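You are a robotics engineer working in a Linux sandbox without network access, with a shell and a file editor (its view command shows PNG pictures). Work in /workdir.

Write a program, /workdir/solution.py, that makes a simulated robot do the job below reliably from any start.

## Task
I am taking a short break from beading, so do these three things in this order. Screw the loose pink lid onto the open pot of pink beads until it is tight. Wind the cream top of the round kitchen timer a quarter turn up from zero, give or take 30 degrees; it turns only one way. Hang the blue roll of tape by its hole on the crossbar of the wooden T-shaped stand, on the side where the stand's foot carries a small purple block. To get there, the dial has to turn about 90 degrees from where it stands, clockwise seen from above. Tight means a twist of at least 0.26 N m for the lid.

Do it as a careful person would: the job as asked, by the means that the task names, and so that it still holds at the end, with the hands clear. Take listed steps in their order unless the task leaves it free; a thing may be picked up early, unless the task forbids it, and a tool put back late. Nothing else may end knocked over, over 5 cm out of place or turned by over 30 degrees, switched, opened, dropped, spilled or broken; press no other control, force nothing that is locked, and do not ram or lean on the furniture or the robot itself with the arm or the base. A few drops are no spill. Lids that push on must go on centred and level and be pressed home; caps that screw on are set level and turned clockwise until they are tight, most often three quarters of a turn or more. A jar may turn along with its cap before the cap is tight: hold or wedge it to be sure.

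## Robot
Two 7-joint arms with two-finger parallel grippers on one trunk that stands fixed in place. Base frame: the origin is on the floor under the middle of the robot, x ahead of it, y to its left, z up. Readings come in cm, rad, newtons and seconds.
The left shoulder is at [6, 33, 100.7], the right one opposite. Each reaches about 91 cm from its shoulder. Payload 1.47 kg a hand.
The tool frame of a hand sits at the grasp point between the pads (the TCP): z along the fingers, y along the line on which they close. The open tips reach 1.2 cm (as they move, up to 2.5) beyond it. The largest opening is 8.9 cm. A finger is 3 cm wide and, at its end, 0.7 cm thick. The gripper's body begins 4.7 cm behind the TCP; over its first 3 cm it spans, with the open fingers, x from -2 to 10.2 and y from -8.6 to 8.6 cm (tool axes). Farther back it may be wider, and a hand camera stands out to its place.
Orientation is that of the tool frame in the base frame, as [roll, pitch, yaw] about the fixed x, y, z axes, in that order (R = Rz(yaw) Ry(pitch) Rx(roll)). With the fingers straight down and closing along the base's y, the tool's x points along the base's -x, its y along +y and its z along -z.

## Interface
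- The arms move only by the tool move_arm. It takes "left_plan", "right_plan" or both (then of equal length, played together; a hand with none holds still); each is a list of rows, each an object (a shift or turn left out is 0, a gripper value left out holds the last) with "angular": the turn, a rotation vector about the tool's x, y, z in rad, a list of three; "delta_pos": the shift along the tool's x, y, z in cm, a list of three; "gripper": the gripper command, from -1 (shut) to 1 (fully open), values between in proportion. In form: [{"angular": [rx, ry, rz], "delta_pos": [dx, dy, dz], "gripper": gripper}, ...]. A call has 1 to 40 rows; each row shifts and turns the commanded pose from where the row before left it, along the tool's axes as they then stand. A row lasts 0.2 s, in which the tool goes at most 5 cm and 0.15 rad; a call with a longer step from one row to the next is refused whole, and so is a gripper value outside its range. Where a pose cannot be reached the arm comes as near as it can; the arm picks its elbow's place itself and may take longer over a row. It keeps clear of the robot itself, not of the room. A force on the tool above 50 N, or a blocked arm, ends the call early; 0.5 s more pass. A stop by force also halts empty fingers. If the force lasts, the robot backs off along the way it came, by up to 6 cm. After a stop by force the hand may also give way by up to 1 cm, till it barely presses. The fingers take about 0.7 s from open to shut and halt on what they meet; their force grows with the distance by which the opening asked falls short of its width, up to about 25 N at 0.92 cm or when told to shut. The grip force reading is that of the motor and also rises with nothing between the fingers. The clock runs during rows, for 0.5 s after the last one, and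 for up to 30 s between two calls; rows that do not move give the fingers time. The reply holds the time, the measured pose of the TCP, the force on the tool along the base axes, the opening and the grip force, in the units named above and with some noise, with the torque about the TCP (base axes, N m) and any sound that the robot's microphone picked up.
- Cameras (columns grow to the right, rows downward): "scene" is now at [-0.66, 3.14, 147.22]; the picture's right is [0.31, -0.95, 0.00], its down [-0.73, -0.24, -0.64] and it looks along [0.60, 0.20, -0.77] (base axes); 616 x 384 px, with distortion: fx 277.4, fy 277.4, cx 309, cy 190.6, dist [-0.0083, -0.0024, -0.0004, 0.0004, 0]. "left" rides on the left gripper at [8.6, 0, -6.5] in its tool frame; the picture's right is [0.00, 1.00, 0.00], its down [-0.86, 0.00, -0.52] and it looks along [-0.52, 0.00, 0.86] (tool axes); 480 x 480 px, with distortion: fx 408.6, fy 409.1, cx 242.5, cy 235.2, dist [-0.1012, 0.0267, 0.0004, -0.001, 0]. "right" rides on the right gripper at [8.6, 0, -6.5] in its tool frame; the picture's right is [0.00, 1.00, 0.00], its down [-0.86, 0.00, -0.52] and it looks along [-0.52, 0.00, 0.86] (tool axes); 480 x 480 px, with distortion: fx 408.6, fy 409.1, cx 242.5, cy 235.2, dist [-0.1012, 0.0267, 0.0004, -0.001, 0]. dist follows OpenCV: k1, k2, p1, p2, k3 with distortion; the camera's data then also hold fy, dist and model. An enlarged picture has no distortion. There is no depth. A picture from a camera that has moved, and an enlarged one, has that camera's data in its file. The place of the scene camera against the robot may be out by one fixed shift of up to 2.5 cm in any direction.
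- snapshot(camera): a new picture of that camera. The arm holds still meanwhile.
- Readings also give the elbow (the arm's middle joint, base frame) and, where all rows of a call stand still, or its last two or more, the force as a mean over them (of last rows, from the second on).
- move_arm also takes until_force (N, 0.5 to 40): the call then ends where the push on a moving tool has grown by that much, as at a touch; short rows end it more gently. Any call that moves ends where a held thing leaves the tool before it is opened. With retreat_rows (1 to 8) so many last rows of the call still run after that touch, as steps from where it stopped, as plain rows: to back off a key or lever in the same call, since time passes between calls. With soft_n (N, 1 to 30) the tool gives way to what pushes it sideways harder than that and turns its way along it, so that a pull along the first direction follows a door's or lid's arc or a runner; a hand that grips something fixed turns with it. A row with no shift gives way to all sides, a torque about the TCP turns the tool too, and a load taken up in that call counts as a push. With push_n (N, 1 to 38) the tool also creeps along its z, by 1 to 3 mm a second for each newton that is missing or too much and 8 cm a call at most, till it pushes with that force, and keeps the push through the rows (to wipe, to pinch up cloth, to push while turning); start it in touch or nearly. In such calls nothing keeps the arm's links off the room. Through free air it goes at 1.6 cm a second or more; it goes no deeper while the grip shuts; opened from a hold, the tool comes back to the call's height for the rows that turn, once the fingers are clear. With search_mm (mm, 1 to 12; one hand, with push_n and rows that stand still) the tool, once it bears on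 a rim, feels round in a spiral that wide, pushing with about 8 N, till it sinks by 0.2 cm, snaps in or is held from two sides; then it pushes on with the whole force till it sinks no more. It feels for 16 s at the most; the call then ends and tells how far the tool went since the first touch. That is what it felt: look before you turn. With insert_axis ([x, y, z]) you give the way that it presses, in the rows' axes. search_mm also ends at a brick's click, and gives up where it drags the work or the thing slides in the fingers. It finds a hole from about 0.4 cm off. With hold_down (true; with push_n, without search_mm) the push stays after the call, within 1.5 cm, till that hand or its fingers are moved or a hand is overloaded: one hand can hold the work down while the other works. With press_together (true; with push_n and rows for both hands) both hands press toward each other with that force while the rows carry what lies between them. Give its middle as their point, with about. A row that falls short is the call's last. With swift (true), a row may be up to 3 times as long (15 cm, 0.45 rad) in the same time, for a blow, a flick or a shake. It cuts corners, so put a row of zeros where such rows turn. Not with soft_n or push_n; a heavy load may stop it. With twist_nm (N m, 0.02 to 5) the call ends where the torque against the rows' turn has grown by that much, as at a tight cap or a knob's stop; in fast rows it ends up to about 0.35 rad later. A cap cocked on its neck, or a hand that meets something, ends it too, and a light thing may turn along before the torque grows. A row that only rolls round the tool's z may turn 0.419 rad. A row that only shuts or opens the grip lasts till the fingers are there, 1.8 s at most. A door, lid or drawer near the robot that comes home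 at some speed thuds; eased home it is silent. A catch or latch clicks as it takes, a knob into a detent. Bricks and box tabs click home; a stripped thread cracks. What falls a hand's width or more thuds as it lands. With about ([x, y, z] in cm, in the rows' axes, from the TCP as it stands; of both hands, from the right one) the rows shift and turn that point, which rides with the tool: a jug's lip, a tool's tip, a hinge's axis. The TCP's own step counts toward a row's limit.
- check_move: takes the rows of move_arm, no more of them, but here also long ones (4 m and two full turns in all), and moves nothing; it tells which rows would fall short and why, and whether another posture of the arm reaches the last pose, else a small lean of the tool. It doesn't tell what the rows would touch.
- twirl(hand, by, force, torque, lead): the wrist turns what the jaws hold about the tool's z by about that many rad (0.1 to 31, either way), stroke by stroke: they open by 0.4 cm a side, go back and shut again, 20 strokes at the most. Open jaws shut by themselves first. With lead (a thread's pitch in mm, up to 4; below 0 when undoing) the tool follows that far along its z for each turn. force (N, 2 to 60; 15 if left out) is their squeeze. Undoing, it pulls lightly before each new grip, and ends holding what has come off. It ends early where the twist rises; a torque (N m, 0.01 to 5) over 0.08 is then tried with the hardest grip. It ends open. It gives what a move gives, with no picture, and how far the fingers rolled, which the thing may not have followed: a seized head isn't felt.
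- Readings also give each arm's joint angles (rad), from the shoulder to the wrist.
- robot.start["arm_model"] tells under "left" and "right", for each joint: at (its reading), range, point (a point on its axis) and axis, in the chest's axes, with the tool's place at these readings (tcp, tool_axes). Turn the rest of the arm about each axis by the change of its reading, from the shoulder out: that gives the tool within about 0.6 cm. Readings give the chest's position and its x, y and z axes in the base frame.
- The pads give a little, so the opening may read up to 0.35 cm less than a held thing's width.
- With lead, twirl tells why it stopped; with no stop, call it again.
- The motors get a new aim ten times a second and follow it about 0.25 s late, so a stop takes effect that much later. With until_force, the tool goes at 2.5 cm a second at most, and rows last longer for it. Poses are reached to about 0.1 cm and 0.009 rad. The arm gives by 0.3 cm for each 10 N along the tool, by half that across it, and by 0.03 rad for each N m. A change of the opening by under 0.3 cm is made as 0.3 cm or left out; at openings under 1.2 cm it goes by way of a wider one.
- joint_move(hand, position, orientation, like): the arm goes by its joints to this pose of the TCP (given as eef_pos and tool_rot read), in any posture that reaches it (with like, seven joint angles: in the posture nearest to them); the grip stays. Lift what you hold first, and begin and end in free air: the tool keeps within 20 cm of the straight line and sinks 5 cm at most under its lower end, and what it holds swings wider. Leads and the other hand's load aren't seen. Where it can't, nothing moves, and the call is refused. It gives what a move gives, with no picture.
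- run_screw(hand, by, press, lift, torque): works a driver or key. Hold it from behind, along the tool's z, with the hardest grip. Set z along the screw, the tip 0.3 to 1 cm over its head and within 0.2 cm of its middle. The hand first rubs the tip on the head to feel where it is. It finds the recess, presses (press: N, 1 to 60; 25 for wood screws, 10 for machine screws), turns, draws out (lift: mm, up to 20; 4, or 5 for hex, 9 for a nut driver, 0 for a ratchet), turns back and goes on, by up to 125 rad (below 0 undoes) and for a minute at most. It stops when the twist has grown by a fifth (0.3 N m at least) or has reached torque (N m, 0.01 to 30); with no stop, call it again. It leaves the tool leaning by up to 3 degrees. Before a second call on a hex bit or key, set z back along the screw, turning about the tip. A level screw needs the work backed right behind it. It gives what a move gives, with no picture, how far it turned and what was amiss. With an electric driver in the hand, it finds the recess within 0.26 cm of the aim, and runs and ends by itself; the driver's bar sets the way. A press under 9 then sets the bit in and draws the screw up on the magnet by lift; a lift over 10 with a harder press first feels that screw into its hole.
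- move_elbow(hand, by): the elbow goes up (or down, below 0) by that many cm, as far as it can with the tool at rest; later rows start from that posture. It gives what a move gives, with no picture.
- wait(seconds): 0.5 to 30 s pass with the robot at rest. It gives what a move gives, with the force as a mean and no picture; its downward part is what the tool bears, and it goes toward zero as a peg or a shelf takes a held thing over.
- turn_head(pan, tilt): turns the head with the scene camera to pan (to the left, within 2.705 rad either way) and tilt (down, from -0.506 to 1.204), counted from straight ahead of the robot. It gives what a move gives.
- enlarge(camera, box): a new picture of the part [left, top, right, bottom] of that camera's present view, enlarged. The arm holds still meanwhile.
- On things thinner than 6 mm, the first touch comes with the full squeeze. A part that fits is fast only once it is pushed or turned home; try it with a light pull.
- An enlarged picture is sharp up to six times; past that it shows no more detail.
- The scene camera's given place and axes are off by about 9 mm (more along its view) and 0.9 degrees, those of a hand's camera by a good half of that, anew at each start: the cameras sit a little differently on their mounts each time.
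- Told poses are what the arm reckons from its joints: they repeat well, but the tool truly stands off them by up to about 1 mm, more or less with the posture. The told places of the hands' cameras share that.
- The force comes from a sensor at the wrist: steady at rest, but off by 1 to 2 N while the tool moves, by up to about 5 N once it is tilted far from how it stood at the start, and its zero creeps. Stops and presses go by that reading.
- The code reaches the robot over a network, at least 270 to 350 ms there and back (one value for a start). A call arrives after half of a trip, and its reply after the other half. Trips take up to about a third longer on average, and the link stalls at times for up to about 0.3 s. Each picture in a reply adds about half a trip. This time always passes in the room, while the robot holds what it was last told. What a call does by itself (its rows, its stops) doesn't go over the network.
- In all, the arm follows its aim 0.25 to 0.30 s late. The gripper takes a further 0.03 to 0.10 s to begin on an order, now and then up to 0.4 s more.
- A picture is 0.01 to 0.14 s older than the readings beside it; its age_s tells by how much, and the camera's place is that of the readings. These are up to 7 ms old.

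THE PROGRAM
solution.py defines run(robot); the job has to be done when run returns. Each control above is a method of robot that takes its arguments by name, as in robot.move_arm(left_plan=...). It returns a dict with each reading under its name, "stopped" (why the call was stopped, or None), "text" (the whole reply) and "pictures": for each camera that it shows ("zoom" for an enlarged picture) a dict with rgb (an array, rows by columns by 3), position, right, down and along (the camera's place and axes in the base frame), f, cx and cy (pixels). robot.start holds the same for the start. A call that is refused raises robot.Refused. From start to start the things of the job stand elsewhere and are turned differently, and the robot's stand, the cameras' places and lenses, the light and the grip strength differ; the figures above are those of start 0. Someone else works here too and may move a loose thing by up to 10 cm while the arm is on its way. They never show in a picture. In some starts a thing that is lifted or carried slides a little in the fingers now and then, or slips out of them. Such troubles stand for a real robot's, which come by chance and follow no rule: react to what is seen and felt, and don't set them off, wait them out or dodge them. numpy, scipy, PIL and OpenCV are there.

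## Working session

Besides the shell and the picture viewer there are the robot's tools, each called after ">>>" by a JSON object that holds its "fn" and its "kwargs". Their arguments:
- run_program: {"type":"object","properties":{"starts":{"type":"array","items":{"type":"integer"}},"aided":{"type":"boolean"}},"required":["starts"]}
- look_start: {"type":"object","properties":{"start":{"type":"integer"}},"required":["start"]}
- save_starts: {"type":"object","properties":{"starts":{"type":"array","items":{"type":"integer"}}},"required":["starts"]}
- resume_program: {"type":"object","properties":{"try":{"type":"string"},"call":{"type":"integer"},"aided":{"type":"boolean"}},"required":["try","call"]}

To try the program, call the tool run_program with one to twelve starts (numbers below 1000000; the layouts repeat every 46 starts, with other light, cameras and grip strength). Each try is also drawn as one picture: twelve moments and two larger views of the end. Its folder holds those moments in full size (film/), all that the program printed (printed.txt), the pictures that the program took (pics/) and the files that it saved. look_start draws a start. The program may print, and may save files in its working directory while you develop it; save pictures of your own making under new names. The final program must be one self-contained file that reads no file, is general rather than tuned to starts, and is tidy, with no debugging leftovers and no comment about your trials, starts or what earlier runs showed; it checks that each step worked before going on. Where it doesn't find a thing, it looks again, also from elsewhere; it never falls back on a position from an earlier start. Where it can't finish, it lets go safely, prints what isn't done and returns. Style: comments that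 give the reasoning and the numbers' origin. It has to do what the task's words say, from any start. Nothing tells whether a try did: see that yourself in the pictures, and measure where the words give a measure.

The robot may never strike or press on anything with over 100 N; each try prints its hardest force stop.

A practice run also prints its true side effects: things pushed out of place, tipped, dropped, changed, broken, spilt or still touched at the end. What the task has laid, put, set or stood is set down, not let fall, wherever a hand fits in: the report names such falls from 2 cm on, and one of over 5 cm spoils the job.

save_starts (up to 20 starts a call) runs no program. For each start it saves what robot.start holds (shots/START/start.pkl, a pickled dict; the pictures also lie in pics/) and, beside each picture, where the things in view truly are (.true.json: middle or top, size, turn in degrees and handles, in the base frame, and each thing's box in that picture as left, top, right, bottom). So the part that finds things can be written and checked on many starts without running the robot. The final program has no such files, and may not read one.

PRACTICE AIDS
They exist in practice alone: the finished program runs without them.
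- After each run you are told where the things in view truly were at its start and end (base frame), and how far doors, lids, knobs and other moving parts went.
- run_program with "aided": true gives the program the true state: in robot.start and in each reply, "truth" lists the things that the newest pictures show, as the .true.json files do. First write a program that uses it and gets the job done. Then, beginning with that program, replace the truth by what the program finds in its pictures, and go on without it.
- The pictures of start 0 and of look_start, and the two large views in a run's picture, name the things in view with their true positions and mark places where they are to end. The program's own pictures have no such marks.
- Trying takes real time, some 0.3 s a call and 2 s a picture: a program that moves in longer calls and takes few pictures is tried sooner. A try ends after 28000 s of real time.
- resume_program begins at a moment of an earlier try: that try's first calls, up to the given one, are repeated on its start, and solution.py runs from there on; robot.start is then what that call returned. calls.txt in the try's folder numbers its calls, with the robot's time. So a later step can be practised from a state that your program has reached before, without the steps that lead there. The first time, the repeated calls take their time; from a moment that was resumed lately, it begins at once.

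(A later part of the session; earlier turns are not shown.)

```bash
cd /workdir && ls && cat build.sh && wc -l src/*.py dev/*.py && cat /tmp/x.py
```

```text
__pycache__
build.sh
dev
pics
runs
shots
solution.py
src
start0
#!/bin/bash
# ./build.sh [files to put in place of the vision part / after it]
cd /workdir
if [ "$1" = stub ]; then cat src/a_geo.py src/b_arm.py dev/stub_eyes.py src/d_body.py src/e_plans.py src/f_job.py > solution.py
else cat src/a_geo.py src/b_arm.py src/c_vision.py src/d_body.py src/e_plans.py src/f_job.py "$@" > solution.py; fi
python3 -m py_compile solution.py && wc -l solution.py
  143 src/a_geo.py
  274 src/b_arm.py
  110 src/d_body.py
  275 src/e_plans.py
  393 src/f_job.py
   50 dev/base.py
   18 dev/e1.py
   21 dev/e2.py
   35 dev/e3.py
   18 dev/e4.py
   48 dev/e5.py
   14 dev/e6.py
   13 dev/e7.py
   18 dev/grid.py
   35 dev/kin.py
   16 dev/lay.py
   89 dev/mock.py
   58 dev/stub_eyes.py
   11 dev/t1.py
   17 dev/t2.py
   25 dev/t3.py
   22 dev/t4.py
   15 dev/t5.py
   23 dev/t6.py
 1741 total
def run(robot):
    b=Body(robot); s='right'; e=Eyes(b)
    e.shot('x','right'); c=np.array(e.truth['lid']['centre'])-0.6*UP; pot=origin(e.true('pot'))
    seated=shift(pot+LID_LOOSE*UP-c)@b.pose(s)
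    b.move(s,raised(seated,2.4),raised(seated,1.2),within=0.06)
    for ax in (0,1):
        out=[]
        for d in (0,0.07,-0.07,0.14,-0.14,0.21,-0.21,0.28,-0.28):
            v=np.zeros(3); v[ax]=d
            b.move(s,shift(v)@raised(seated,1.0),within=0.05)
            b.follow(s,[shift(v)@raised(seated,-0.6)],step=0.2,until_force=3)
            p=origin(b.pose(s))-origin(seated)
            log(ax,d,p.round(2),b.force(s),b.state['right_torque'])
            b.follow(s,[raised(b.pose(s),1.1-p[2])])
        e.shot('x','right'); log(e.truth['lid'],e.truth['pink bead pot'])
```

```bash
cd /workdir && cat src/a_geo.py src/d_body.py
```

```text
"""Close the bead pot, wind the kitchen timer and hang up the roll of tape.

The head camera finds the things and the hand cameras measure them from close by, in both
cases by fitting a model of the thing to the picture.  Grasps are chosen by playing many
candidate routes through a model of the arm and keeping the one with the most room.
Lengths are in cm, angles in rad, and a pose is a 4 x 4 matrix in the base frame.
"""
import itertools
import math
from dataclasses import dataclass

import cv2
import numpy as np
from scipy import ndimage, optimize
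from scipy.spatial.transform import Rotation

DEG = math.pi / 180
UP = np.array([0.0, 0.0, 1.0])

# Sizes of the things, as measured on them.  Heights count from the table top.
TABLE = 75.0
POT_RADIUS, POT_HEIGHT = 2.6, 6.0
LID_RADIUS, LID_HEIGHT = 2.45, 1.2
LID_LOOSE, LID_TIGHT = 5.4, 5.1           # the lid's lower edge: set on the neck, screwed home
TIMER_RADIUS, TIMER_BASE, TIMER_HEIGHT = 3.1, 3.4, 6.2
TAPE_RADIUS, TAPE_HOLE, TAPE_WIDTH = 5.6, 3.8, 2.5
FOOT_RADIUS, FOOT_HEIGHT = 5.0, 1.3
POST_RADIUS, POST_HEIGHT = 1.0, 20.3
BAR_RADIUS, BAR_REACH, BAR_HEIGHT = 0.6, 8.5, 17.2

FULL_GAP = 8.9
FINGER_WIDTH = 3.0


class Unfinished(Exception):
    """An attempt at a step has failed; the message says how."""


# --------------------------------------------------------------------------- geometry
# All helpers take single values or stacks of them, so that candidates go through at once.

def vec(x, y, z):
    return np.stack(np.broadcast_arrays(x, y, z), -1).astype(float)


def level(heading):
    """The level unit vector that points along a heading."""
    return vec(np.cos(heading), np.sin(heading), 0)


def heading_of(v):
    return np.arctan2(v[..., 1], v[..., 0])


def length(v):
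    return np.linalg.norm(v, axis=-1)


def unit(v):
    return v / np.maximum(length(v), 1e-9)[..., None]


def shift(v):
    v = np.asarray(v, float)
    T = np.tile(np.eye(4), v.shape[:-1] + (1, 1))
    T[..., :3, 3] = v
    return T


def turn(rotvec):
    w = np.asarray(rotvec, float)
    T = shift(np.zeros_like(w))
    T[..., :3, :3] = Rotation.from_rotvec(w.reshape(-1, 3)).as_matrix().reshape(w.shape + (3,))
    return T


def rotvec_of(T):
    R = T[..., :3, :3]
    return Rotation.from_matrix(R.reshape(-1, 3, 3)).as_rotvec().reshape(R.shape[:-1])


def inverse(T):
    return np.linalg.inv(T)


def origin(T):
    return T[..., :3, 3]


def carry(T, points):
    """Points given in the frame T, in the base frame."""
    return points @ np.swapaxes(T[..., :3, :3], -1, -2) + origin(T)[..., None, :]


def backed(T, distance):
    return T @ shift(vec(0, 0, -np.asarray(distance)))


def raised(T, height):
    return shift(vec(0, 0, height)) @ T


def swung(T, centre, angle):
    """T turned about the vertical through centre, anticlockwise seen from above."""
    return shift(centre) @ turn(vec(0, 0, angle)) @ shift(-centre) @ T


def hand_pose(point, heading, lean=0.0, reach=0.0):
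    """A tool pose with point lying reach beyond the TCP.

    The camera's side of the hand faces along heading.  At lean 0 the fingers point down; a
    positive lean tips the hand over to the camera's side, about the line on which it closes.
    """
    tipped = turn(vec(0, lean, 0)) @ np.diag([1.0, -1.0, -1.0, 1.0])
    return backed(shift(point) @ turn(vec(0, 0, heading)) @ tipped, reach)


def between(A, B, fraction):
    """The pose part of the way from A to B, along a straight line and the shortest turn."""
    T = A @ turn(fraction * rotvec_of(inverse(A) @ B))
    T[..., :3, 3] = origin(A) + fraction * (origin(B) - origin(A))
    return T


def steps_needed(A, B, step, angle):
    far = np.max(length(origin(B) - origin(A))) / step
    return max(1, math.ceil(max(far, np.max(length(rotvec_of(inverse(A) @ B))) / angle)))


def route_of(*poses):
    """Stacks of poses, one for each waypoint, as an array [candidate, waypoint, 4, 4]."""
    return np.stack(np.broadcast_arrays(*poses), -3).reshape(-1, len(poses), 4, 4)


def options(*choices):
    """Every combination of the choices, as one array for each of them."""
    return [np.array(column) for column in zip(*itertools.product(*choices))]


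def ring(radius, height, count):
    return radius * level(np.arange(count) * 2 * math.pi / count) + height * UP


# --------------------------------------------------------------------------- moving

class Slipped(Unfinished):
    """The held thing has left the hand."""


class Body:
    """The robot's controls, with its latest readings."""

    def __init__(self, robot):
        self.robot = robot
        self.state = robot.start
        self.arms = {side: Arm(robot.start, side) for side in ("left", "right")}

    def call(self, control, **arguments):
        try:
            reply = getattr(self.robot, control)(**arguments)
        except self.robot.Refused as refusal:
            raise Unfinished(f"{control} was refused: {refusal}") from refusal
        if "left_eef_pos" in reply:
            self.state = reply
        return reply

    def pose(self, side):
        angles = Rotation.from_euler("xyz", self.state[side + "_tool_rot"])
        return shift(self.state[side + "_eef_pos"]) @ turn(angles.as_rotvec())

    def joints(self, side):
        return np.array(self.state[side + "_joint angles"])

    def gap(self, side):
        return self.state[side + "_finger_gap"]

    def force(self, side):
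        return np.array(self.state[side + "_ft_force"])

    def twist(self, side, centre):
        """The torque on the tool about the vertical through centre, in N m."""
        lever = (origin(self.pose(side)) - centre) / 100
        return self.state[side + "_torque"][2] + np.cross(lever, self.force(side))[2]

    def bulk(self, side):
        centres, radii = self.arms[side].balls(self.joints(side)[None], hand_balls(self.gap(side)))
        return centres[0], radii

    def rows(self, side, rows, **stops):
        """Run rows; gives the reason if they were stopped."""
        for first in range(0, len(rows), 40):
            stopped = self.call("move_arm", **{side + "_plan": rows[first:first + 40]},
                                **stops)["stopped"]
            if stopped and "left the tool" in stopped:
                raise Slipped("it slipped from the fingers")
            if stopped:
                return stopped
        return None

    def follow(self, side, waypoints, step=4.0, angle=0.14, rest=0, **stops):
        """Go straight from waypoint to waypoint, by at most step and angle in each row."""
        poses = [self.pose(side)]
        for goal in waypoints:
            start, count = poses[-1], steps_needed(poses[-1], goal, step, angle)
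            poses += [between(start, goal, k / count) for k in range(1, count + 1)]
        steps = [inverse(A) @ B for A, B in zip(poses, poses[1:])]
        rows = [{"delta_pos": origin(T).tolist(), "angular": rotvec_of(T).tolist()} for T in steps]
        return self.rows(side, rows + [{}] * rest, **stops)

    def move(self, side, *waypoints, within=0.5, **how):
        """Follow the waypoints and make sure of ending within so many cm of the last."""
        for _ in range(3):
            stopped = self.follow(side, waypoints, **how)
            if stopped:
                raise Unfinished(f"the {side} hand met something on its way")
            miss = inverse(self.pose(side)) @ waypoints[-1]
            if length(origin(miss)) < within and length(rotvec_of(miss)) < 0.04:
                return
            waypoints = waypoints[-1:]
        if length(origin(miss)) > 0.5 or length(rotvec_of(miss)) > 0.06:
            raise Unfinished(f"the {side} hand fell short of its goal")

    def reach(self, side, *waypoints, within=0.15):
        """Move in among things, slowly, stopping at 7 N: thrice the sensor's noise in motion."""
        self.move(side, *waypoints, within=within, step=1.5, until_force=7)

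    def grip(self, side, gap):
        self.rows(side, [{"gripper": 2 * gap / FULL_GAP - 1}])

    def grasp(self, side, width, name):
        """Shut the hand on something that wide.  The pads give by up to 0.35 cm."""
        self.grip(side, 0.0)
        if not width - 0.45 < self.gap(side) < width + 0.35:
            raise Unfinished(f"the fingers shut at {self.gap(side):.1f} cm, not on the {name}")

    def travel(self, side, goal, room):
        """Take the empty hand to the posture goal, by its joints."""
        arm, q = self.arms[side], self.joints(side)
        for corner in joint_path(arm, q, goal, room, hand_balls(self.gap(side))):
            # Pieces of 0.9 rad, more at the wrist, keep the tool within the 20 cm of its line
            # that joint_move allows, and the arm on the path that was checked.
            swing = np.abs(corner - q) / (0.9, 0.9, 0.9, 0.9, 1.2, 1.2, 2.0)
            pieces = math.ceil(swing.max() - 0.02)
            for k in range(1, pieces + 1):
                like = q + (corner - q) * k / pieces
                T = arm.pose(like[None])[0]
                angles = Rotation.from_matrix(T[:3, :3]).as_euler("xyz")
                if self.call("joint_move", hand=side, position=origin(T).tolist(),
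                             orientation=angles.tolist(), like=like.tolist())["stopped"]:
                    raise Unfinished(f"the {side} arm met something on its way")
            q = corner
```

```bash
cd /workdir && cat src/f_job.py dev/stub_eyes.py
```

```text
# --------------------------------------------------------------------------- the job

class Job:
    def __init__(self, robot):
        self.body = Body(robot)
        self.eyes = Eyes(self.body)
        self.arms = self.body.arms
        self.things = {}
        self.table = None
        self.lid_on = False
        self.pot_home = None
        self.wound = 0.0
        self.put_back = {}       # for a hand that holds something: the way back to the table

    # ----- keeping track of things

    def room(self, side):
        other = "left" if side == "right" else "right"
        return Room(self.things, self.table, self.body.bulk(other))

    def place(self, name):
        return origin(self.things[name])

    def model(self, name):
        return "closed pot" if name == "pot" and self.lid_on else name

    def park(self, side):
        """Take the hand out of the head camera's view, beside its own shoulder."""
        outward = 1 if side == "left" else -1
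        goal = hand_pose(vec(24, 62 * outward, 112), 60 * DEG * outward)
        if length(origin(self.body.pose(side)) - origin(goal)) > 2.0:
            _, posture = choose(self.arms[side], route_of(goal), 0, Room({}), hand_balls(FULL_GAP),
                                "park")
            posture[6] = np.clip(self.body.joints(side)[6], -2.0, 2.0)
            self.body.travel(side, posture, self.room(side))

    def leave_start(self):
        """Nothing is known of the table yet, so both hands go aside at their greatest height."""
        for side, outward in (("left", 1), ("right", -1)):
            start = self.body.pose(side)
            high = raised(start, max(112 - start[2, 3], 0))
            aside = swung(shift(vec(34, 50 * outward, high[2, 3]) - origin(high)) @ high,
                          vec(34, 50 * outward, 0), 0.6 * outward)
            self.body.follow(side, [high, aside])

    def survey(self, *names):
        for side in self.arms:
            self.park(side)
        found = self.eyes.survey([self.model(name) for name in names], self.things)
        self.things.update(zip(names, found))

    def look(self, side, name):
        """Measure a thing with the hand's camera.  Gives how far it is from where it was thought
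        to be, or None if it is not in view."""
        seen = self.eyes.close_up(side, self.model(name), self.things[name])
        if seen is None:
            return None
        moved = length(origin(seen) - self.place(name))
        self.things[name] = seen
        return moved

    def approach(self, side, name, routes_for, costs, gap, room=None):
        """Go to the start of the best of the routes and look at the thing from there.  Someone
        may have moved it meanwhile, so this goes on until it is seen where the hand is.
        Gives the route's index."""
        arm, balls = self.arms[side], hand_balls(gap)
        for _ in range(4):
            others = (room or self.room(side)).without(name)
            best, posture = choose(arm, routes_for(self.place(name)), costs, others, balls,
                                   f"work on the {name}")
            if abs(self.body.gap(side) - gap) > 0.3:
                self.body.grip(side, gap)
            self.body.travel(side, posture, self.room(side))
            moved = self.look(side, name)
            if moved is None:
                raise Unfinished(f"the {name} is not where it was")
            route = routes_for(self.place(name))[best]
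            onward = route_of(self.body.pose(side), *route)
            if moved < 2.5 and np.isfinite(
                    play(arm, self.body.joints(side)[None], onward, others, balls)[0][0]):
                return best
        raise Unfinished(f"the {name} does not stay in its place")

    def calibrate(self, side, name, near):
        """Find how the hand's camera sits, from four views of one round thing."""
        heading, lean = options(HEADINGS, (0, 15 * DEG, -15 * DEG))

        def routes_for(place):
            return circling_route(place + UP, heading, lean, near)

        best = self.approach(side, name, routes_for, np.abs(lean), FULL_GAP)
        pictures = []
        for view in routes_for(self.place(name))[best]:
            self.body.move(side, view)
            pictures.append(self.eyes.snapshot(side))
        self.things[name] = self.eyes.calibrate(side, name, pictures, self.things[name])

    def get_ready(self):
        self.survey("stand", "pot", "lid", "timer", "tape")
        self.calibrate("right", "lid", 16.0)
        self.calibrate("left", "tape", 22.0)
        for side in self.arms:
            self.park(side)
        self.eyes.align_head({name: self.things[name] for name in ("lid", "tape")})
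        self.survey("stand", "pot", "timer")
        self.table = self.eyes.table(self.things)

    def let_go(self):
        """Set down what is held, open both hands and draw them back."""
        for side in ("right", "left"):
            try:
                if side in self.put_back and self.body.gap(side) > 1.0:
                    *way, down = self.put_back[side]
                    self.body.follow(side, way + [raised(down, 1.5)])
                    self.body.follow(side, [raised(down, -0.5)], step=0.5, until_force=4)
            except Unfinished as trouble:
                print(f"While setting down: {trouble}.")
            self.put_back.pop(side, None)
            pose = self.body.pose(side)
            if pose[2, 3] < TABLE + 10:
                self.body.grip(side, min(self.body.gap(side) + 2.0, FULL_GAP))
                self.body.follow(side, [backed(pose, 5.0), raised(backed(pose, 8.0), 3.0)],
                                 step=2.0)

    # ----- the pot

    def move_pot(self, target):
        heading, lean, costs = pot_ways()

        def routes_for(place):
            return pot_route(place, target, heading, lean)

        best = self.approach("right", "pot", routes_for, costs, POT_GAP)
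        if self.pot_home is None:
            self.pot_home = self.place("pot").copy()
        if not free_for_pot(self.place("pot"), target[None], self.room("right").without("pot"))[0]:
            raise Unfinished("the pot's way is not free")
        _, take, lifted, over, leave, away = routes_for(self.place("pot"))[best]
        self.body.reach("right", take)
        self.body.grasp("right", 2 * POT_RADIUS, "pot")
        self.body.move("right", lifted, over, step=2.0)
        self.body.follow("right", [raised(leave, -0.3)], step=0.3, until_force=3)
        self.body.grip("right", POT_GAP)
        self.body.move("right", away, step=2.5)
        self.things["pot"] = shift(target)
        moved = self.look("right", "pot")
        if moved is None or moved > 2.0:
            raise Unfinished("the pot does not stand where it was put")

    def make_room(self, here, anywhere):
        """Move the pot to the nearest good spot unless the work can be done where it stands.
        here and anywhere give the penalties of spots for the work."""
        room = Room(self.things, self.table).without("pot")
        source = self.place("pot")
        if here(self.arms, source[None], room.without("lid"))[0] < 3.0:
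            return
        x, y = options(np.arange(30, 72, 2.5), np.arange(-46, 14, 2.5))
        spots = vec(x, y, TABLE)
        spots = spots[self.table.to_unusable(spots) > POT_RADIUS + 2.5]
        spots = spots[room.to_things(spots) > POT_RADIUS + 3.0]
        spots = spots[free_for_pot(source, spots, room)]
        spots = spots[np.argsort(length(spots - source))]
        costs = np.full(len(spots), np.inf)
        for first in range(0, len(spots), 40):
            some = spots[first:first + 40]
            costs[first:first + 40] = (anywhere(self.arms, some, room.without("lid"))
                                       + 0.1 * length(some - source))
            if costs.min() < 1.5 + 0.1 * length(some[-1] - source):
                break
        staying = here(self.arms, source[None], room.without("lid"))[0]
        if len(spots) and costs.min() < staying:
            self.move_pot(spots[np.argmin(costs)])
        elif not np.isfinite(staying):
            raise Unfinished("there is no place where the hands can work on the pot")

    def put_lid_on(self):
        body = self.body
        self.make_room(screwing_penalties, workplace_penalties)
        self.approach("right", "pot", lambda pot: screwing_route(pot, HEADINGS), 0, LID_GAP)
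        heading, swing = options(HEADINGS, np.array([0, 45, -45, 90, -90]) * DEG)

        def routes_for(lid):
            return lid_route(lid, self.place("pot"), heading, swing)

        best = self.approach("right", "lid", routes_for, 0.5 * np.abs(swing), LID_GAP,
                             self.room("right").without("pot"))
        _, pick, lifted, view, *_ = routes_for(self.place("lid"))[best]
        body.reach("right", pick, within=0.1)
        body.grasp("right", 2 * LID_RADIUS, "lid")
        in_hand = inverse(body.pose("right")) @ self.things["lid"]
        self.put_back["right"] = [lifted, pick]
        body.move("right", lifted, view)
        self.seat_lid(in_hand, heading[best] + swing[best])

        # The push keeps the pot from spinning: at 14 N the table holds twice the thread's drag.
        seated, pot = body.pose("right"), self.place("pot")
        body.follow("right", [swung(seated, pot, -RUN_DOWN * k / 10) for k in range(1, 11)],
                    angle=0.25 / 1.7, push_n=14)
        del self.put_back["right"], self.things["lid"]
        self.lid_on = True
        body.grip("right", LID_GAP)
        body.move("right", raised(body.pose("right"), LOOK_BACK), step=2.5, within=1.0)
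        if self.look("right", "pot") is None:
            raise Unfinished("the lid does not sit on the pot")

    def seat_lid(self, in_hand, heading):
        """Set the held lid on the pot's neck.  It goes on only if it is centred to about 2 mm,
        so lid and pot are measured in one picture, where the camera's errors cancel."""
        body = self.body
        for _ in range(3):
            pot, lid = self.eyes.lid_and_pot(body.pose("right") @ in_hand, self.things["pot"])
            self.things["pot"] = pot
            held = body.pose("right")
            seated = shift(origin(pot) + LID_LOOSE * UP - origin(lid)) @ held
            body.move("right", raised(seated, held[2, 3] - seated[2, 3]), raised(seated, 1.2),
                      within=0.06, step=2.0)
            touched = body.follow("right", [raised(seated, -0.6)], step=0.2, until_force=3)
            # Off centre, it lands on the rim, 0.55 cm higher.
            height = body.pose("right")[2, 3] - seated[2, 3]
            print("seat", round(height, 2), bool(touched))
            if touched and abs(height) < 0.3:
                return
            body.move("right", raised(seated, 2.4), ring_view(lid_grasp(
                origin(pot) + LID_LOOSE * UP, heading)), step=2.0)
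        raise Unfinished("the lid does not go onto the neck")

    def tighten_lid(self):
        body = self.body
        self.make_room(lambda *where: two_hand_penalties(*where)[0].min(1), workplace_penalties)
        self.park("right")
        room = Room(self.things, self.table).without("pot")
        penalties, headings = two_hand_penalties(self.arms, self.place("pot")[None], room)
        heading = headings[self.approach(
            "left", "pot", lambda pot: holding_route(pot, headings), penalties[0], POT_GAP)]
        body.reach("left", *holding_route(self.place("pot"), heading)[0, 1:])
        body.grasp("left", 2 * POT_RADIUS, "pot")

        # The hands are meant to work close together, so only the left arm's links count here.
        centres, radii = body.bulk("left")
        room = Room(self.things, self.table, (centres[-LINK_BALLS:], radii[-LINK_BALLS:]))
        self.approach("right", "pot", lambda pot: tightening_route(pot, heading), 0, TURN_GAP, room)
        pot = self.place("pot")
        _, first, middle, *_ = tightening_route(pot, heading)[0]
        twist = 0.0
        for stroke in range(7):
            if stroke:
                body.move("right", middle, first, within=0.12, step=0.5)
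            else:
                body.reach("right", first, within=0.12)
            unloaded = body.twist("right", pot)
            body.grasp("right", 2 * LID_RADIUS, "lid")
            turned = twist = 0.0
            while turned < STROKE - 0.01 and twist < TIGHT:
                # Once the lid bears, its twist grows by 0.015 N m a degree.
                turned += (10 if twist < 0.1 else 4) * DEG
                if body.follow("right", [swung(first, pot, -turned)], angle=0.09, rest=2):
                    raise Unfinished("the hand met something while turning the lid")
                twist = body.twist("right", pot) - unloaded
                log("stroke", stroke, round(turned / DEG), round(twist, 3), body.gap("right"),
                    body.force("right"), round(body.twist("left", pot), 3))
            body.grip("right", TURN_GAP)
            if twist >= TIGHT:
                break
        body.move("right", backed(body.pose("right"), LOOK_BACK), step=2.5, within=1.0)
        on_pot = self.look("right", "pot") is not None
        self.park("right")
        body.grip("left", POT_GAP)
        body.move("left", *holding_route(pot, heading)[0, 1::-1], step=2.5)
        if twist < TIGHT or not on_pot:
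            raise Unfinished("the lid has not come tight")
        print("tight", stroke, round(turned / DEG), round(twist, 2))

    def close_pot(self):
        if not self.lid_on:
            self.put_lid_on()
        self.tighten_lid()

    def return_pot(self):
        if self.pot_home is not None and length(self.place("pot") - self.pot_home) > 2.0:
            self.park("left")
            self.move_pot(self.pot_home)

    # ----- the timer

    def wind_timer(self):
        body = self.body
        self.survey("timer", "stand")
        heading, lean = options(HEADINGS, np.array([0, -12, 12, -24, 24]) * DEG)
        costs = 5 * np.abs(lean)
        while self.wound < WIND - 5 * DEG:
            # One stroke if either arm has room for it, else shorter ones.
            choices = []
            for share, side in itertools.product((1, 2, 3), ("right", "left")):
                angle = min(WIND - self.wound, WIND / share)
                penalty, _ = rate(self.arms[side],
                                  winding_route(self.place("timer"), heading, lean, angle),
                                  self.room(side).without("timer"), hand_balls(TIMER_GAP))
                choices.append(((penalty + costs).min() + 3 * share, side, angle))
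            _, side, angle = min(choices)
            self.park("left" if side == "right" else "right")

            def routes_for(timer):
                return winding_route(timer, heading, lean, angle)

            best = self.approach(side, "timer", routes_for, costs, TIMER_GAP)
            timer = self.place("timer")
            body.reach(side, routes_for(timer)[best, 1])
            unloaded = body.force(side)[2]
            body.grasp(side, 2 * TIMER_RADIUS - 0.1, "timer")

            # Unpressed, the whole timer turns along.  The dial takes 0.02 N m, and 3.5 N about
            # balance that, so it is pressed on the table with over twice as much.
            depth = 0.0
            while body.force(side)[2] - unloaded < 8.0:
                if depth > 2.0:
                    raise Unfinished("the timer does not bear on the table")
                body.follow(side, [raised(body.pose(side), -0.3)], rest=2)
                depth += 0.3
            pressed = body.pose(side)
            log("press", body.force(side)[2] - unloaded)
            stopped = body.follow(side, [swung(pressed, timer, -angle * k / 8) for k in range(1, 9)],
                                  angle=0.12, rest=2)
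            self.wound -= rotvec_of(body.pose(side) @ inverse(pressed))[2]
            print("wound", side, round(lean[best] / DEG), round(self.wound / DEG),
                  round(body.force(side)[2] - unloaded, 1), round(body.twist(side, timer), 3))
            body.follow(side, [raised(body.pose(side), depth - 0.1)])
            body.grip(side, TIMER_GAP)
            body.move(side, backed(body.pose(side), 7.0), step=2.5, within=1.0)
            if stopped:
                raise Unfinished("the hand met something while winding")

    # ----- the tape

    def hang_tape(self):
        body, arm = self.body, self.arms["left"]
        self.survey("stand", "tape", "timer")
        heading, lean = options(HEADINGS, np.array([-10, 5, 20]) * DEG)

        def views_of(stand):
            return route_of(viewing(stand + 9 * UP, heading, lean, 34.0))

        self.approach("left", "stand", views_of, np.abs(lean + 10 * DEG), FULL_GAP)
        body.grip("left", PICK_GAP)
        for _ in range(3):
            plan = plan_tape(arm, shift(self.place("tape")), self.room("left").without("tape"))
            body.travel("left", plan.posture, self.room("left"))
            moved = self.look("left", "tape")
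            if moved is None:
                raise Unfinished("the tape is not where it was")
            tape = shift(self.place("tape"))
            if moved < 2.0 and plan.works(arm, body.joints("left"), tape,
                                          self.room("left").without("tape")):
                break
        else:
            raise Unfinished("the tape does not stay in its place")
        pick = tape @ plan.pick
        body.move("left", backed(pick, 6.0))
        body.reach("left", pick)
        body.grasp("left", WALL_GAP + 0.1, "tape")
        log("tape gap", body.gap("left"), plan.cost)
        way = plan.carrying(tape)
        self.put_back["left"] = way[::-1] + [pick]
        body.move("left", *way, step=4.8, angle=0.148)

        held = body.pose("left")
        tape, stand = self.eyes.tape_and_stand(held @ inverse(plan.grasp), self.things["stand"])
        grasp = inverse(tape) @ held
        before, threaded, lowered, drawn, away = hanging_route(stand, plan.way, grasp)[0]
        body.move("left", before, within=0.3)
        body.move("left", threaded, step=1.0, until_force=4)
        touched = body.follow("left", [raised(lowered, -0.5)], step=0.5, until_force=2.5)
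        print("hang", round(plan.cost, 1), bool(touched), (origin(body.pose("left")) - origin(lowered)).round(2))
        del self.put_back["left"]
        rest = shift(origin(body.pose("left")) - origin(lowered) + 0.15 * UP)
        body.grip("left", RELEASE_GAP)
        body.move("left", rest @ drawn, rest @ away, step=1.5)
        del self.things["tape"]
        self.park("left")
        if not self.eyes.tape_hangs(stand):
            raise Unfinished("the tape is not on the bar")


def run(robot):
    job = Job(robot)
    job.leave_start()
    for step in (job.get_ready, job.close_pot, job.return_pot, job.wind_timer, job.hang_tape):
        try:
            step()
            log("done", step.__name__, job.body.state["time_s"])
        except Unfinished as trouble:
            print(f"{step.__name__}: {trouble}")
            job.let_go()
            return
import pickle
def log(*a):
    with open('log.txt','a') as f: print(*a,file=f)
class StubTable:
    def __init__(s,edge): s.edge=edge
    def to_clutter(s,p): return np.full(p.shape[:-1],50.0)
    def to_unusable(s,p): return p[...,0]-s.edge
class Eyes:
    def __init__(s,body):
        s.body=body; s.n=0; s.truth={}; s.take(body.state)
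        body.call('turn_head',pan=0,tilt=0.9)
    def take(s,rep):
        now={}
        for t in rep.get('truth',[]) or []:
            if t['name']=='lid' and abs(t['size'][0]-4.9)>0.3: continue
            now[t['name']]=t
        s.truth.update(now); return now
    def shot(s,tag,cam,box=None):
        rep=s.body.call('snapshot',camera=cam) if box is None else s.body.call('enlarge',camera=cam,box=box)
        pic=rep['pictures'][cam if box is None else 'zoom']; now=s.take(rep); s.n+=1
        pickle.dump(dict(pic=pic,now=now,truth=s.truth,cam=cam,zoom=box is not None,tool=None if cam=='scene' else s.body.pose(cam),gap=None if cam=='scene' else s.body.gap(cam)),open('d%02d_%s_%s.pkl'%(s.n,cam,tag.replace(' ','-')),'wb'))
        return pic
    def true(s,name):
        T=s.truth
        if name=='stand':
            if "stand's bar" in T:
                b=T["stand's bar"]; a=b['yaw']*DEG; p=np.array(b['top'])-5*level(a)
            else: b=T['bracelet stand']; a=b['yaw']*DEG; p=b['centre']
            return shift([p[0],p[1],TABLE])@turn([0,0,a])
        k={'pot':'pink bead pot','closed pot':'pink bead pot','lid':'lid','timer':'dial','tape':'masking tape'}[name]
        return shift([*T[k]['centre'][:2],TABLE])
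    def zoom(s,tag,over,p,r):
        d=(p-over['position'])@np.array([over['right'],over['down'],over['along']]).T
        u,v=over['cx']+over['f']*d[0]/d[2],over['cy']+over['f']*d[1]/d[2]; h=over['f']*r/d[2]
        return s.shot(tag,'scene',[int(max(0,u-1.6*h)),int(max(0,v-h)),int(min(616,u+1.6*h)),int(min(384,v+h))])
    def survey(s,names,things):
        over=s.shot('over','scene')
        for n in names:
            s.zoom(n,over,origin(s.true(n))+(10 if n=='stand' else 2)*UP,17 if n=='stand' else 11)
        return [s.true(n) for n in names]
    def snapshot(s,side): return s.shot('calib',side)
    def close_up(s,side,name,guess):
        s.shot(name,side); T=s.true(name); log('look',name,(origin(T)-origin(guess)).round(1),s.body.state['time_s']); return T
    def calibrate(s,side,name,pics,guess): return s.true(name)
    def align_head(s,things): pass
    def table(s,things): return StubTable(origin(things['lid'])[0]-14)
    def lid_and_pot(s,lid,pot):
        s.shot('lidpot','right'); c=np.array(s.truth['lid']['centre'])-0.6*UP; log('lid in hand',(c-origin(lid)).round(2),s.truth['lid'].get('tilt'))
        return s.true('pot'),shift(c)
    def tape_and_stand(s,tape,stand):
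        s.shot('tapestand','left'); t=s.truth['masking tape']; d=np.array(t['centre'])-carry(tape,1.25*UP[None])[0]; log('tape in hand',d.round(2),t.get('tilt'),np.arccos(abs(tape[2,2]))/DEG)
        over=s.shot('overheld','scene'); s.zoom('standheld',over,origin(stand)+10*UP,17)
        log('stand moved',(origin(s.true('stand'))-origin(stand)).round(1))
        return shift(d)@tape,s.true('stand')
    def tape_hangs(s,stand):
        over=s.shot('over','scene'); s.zoom('hung',over,origin(stand)+10*UP,17)
        t=s.truth['masking tape']; c=carry(inverse(stand),np.array([t['centre']]))[0]; print('tape at',c.round(1),t.get('tilt'))
        return abs(c[2]-14)<1 and 1<c[0]<8
```

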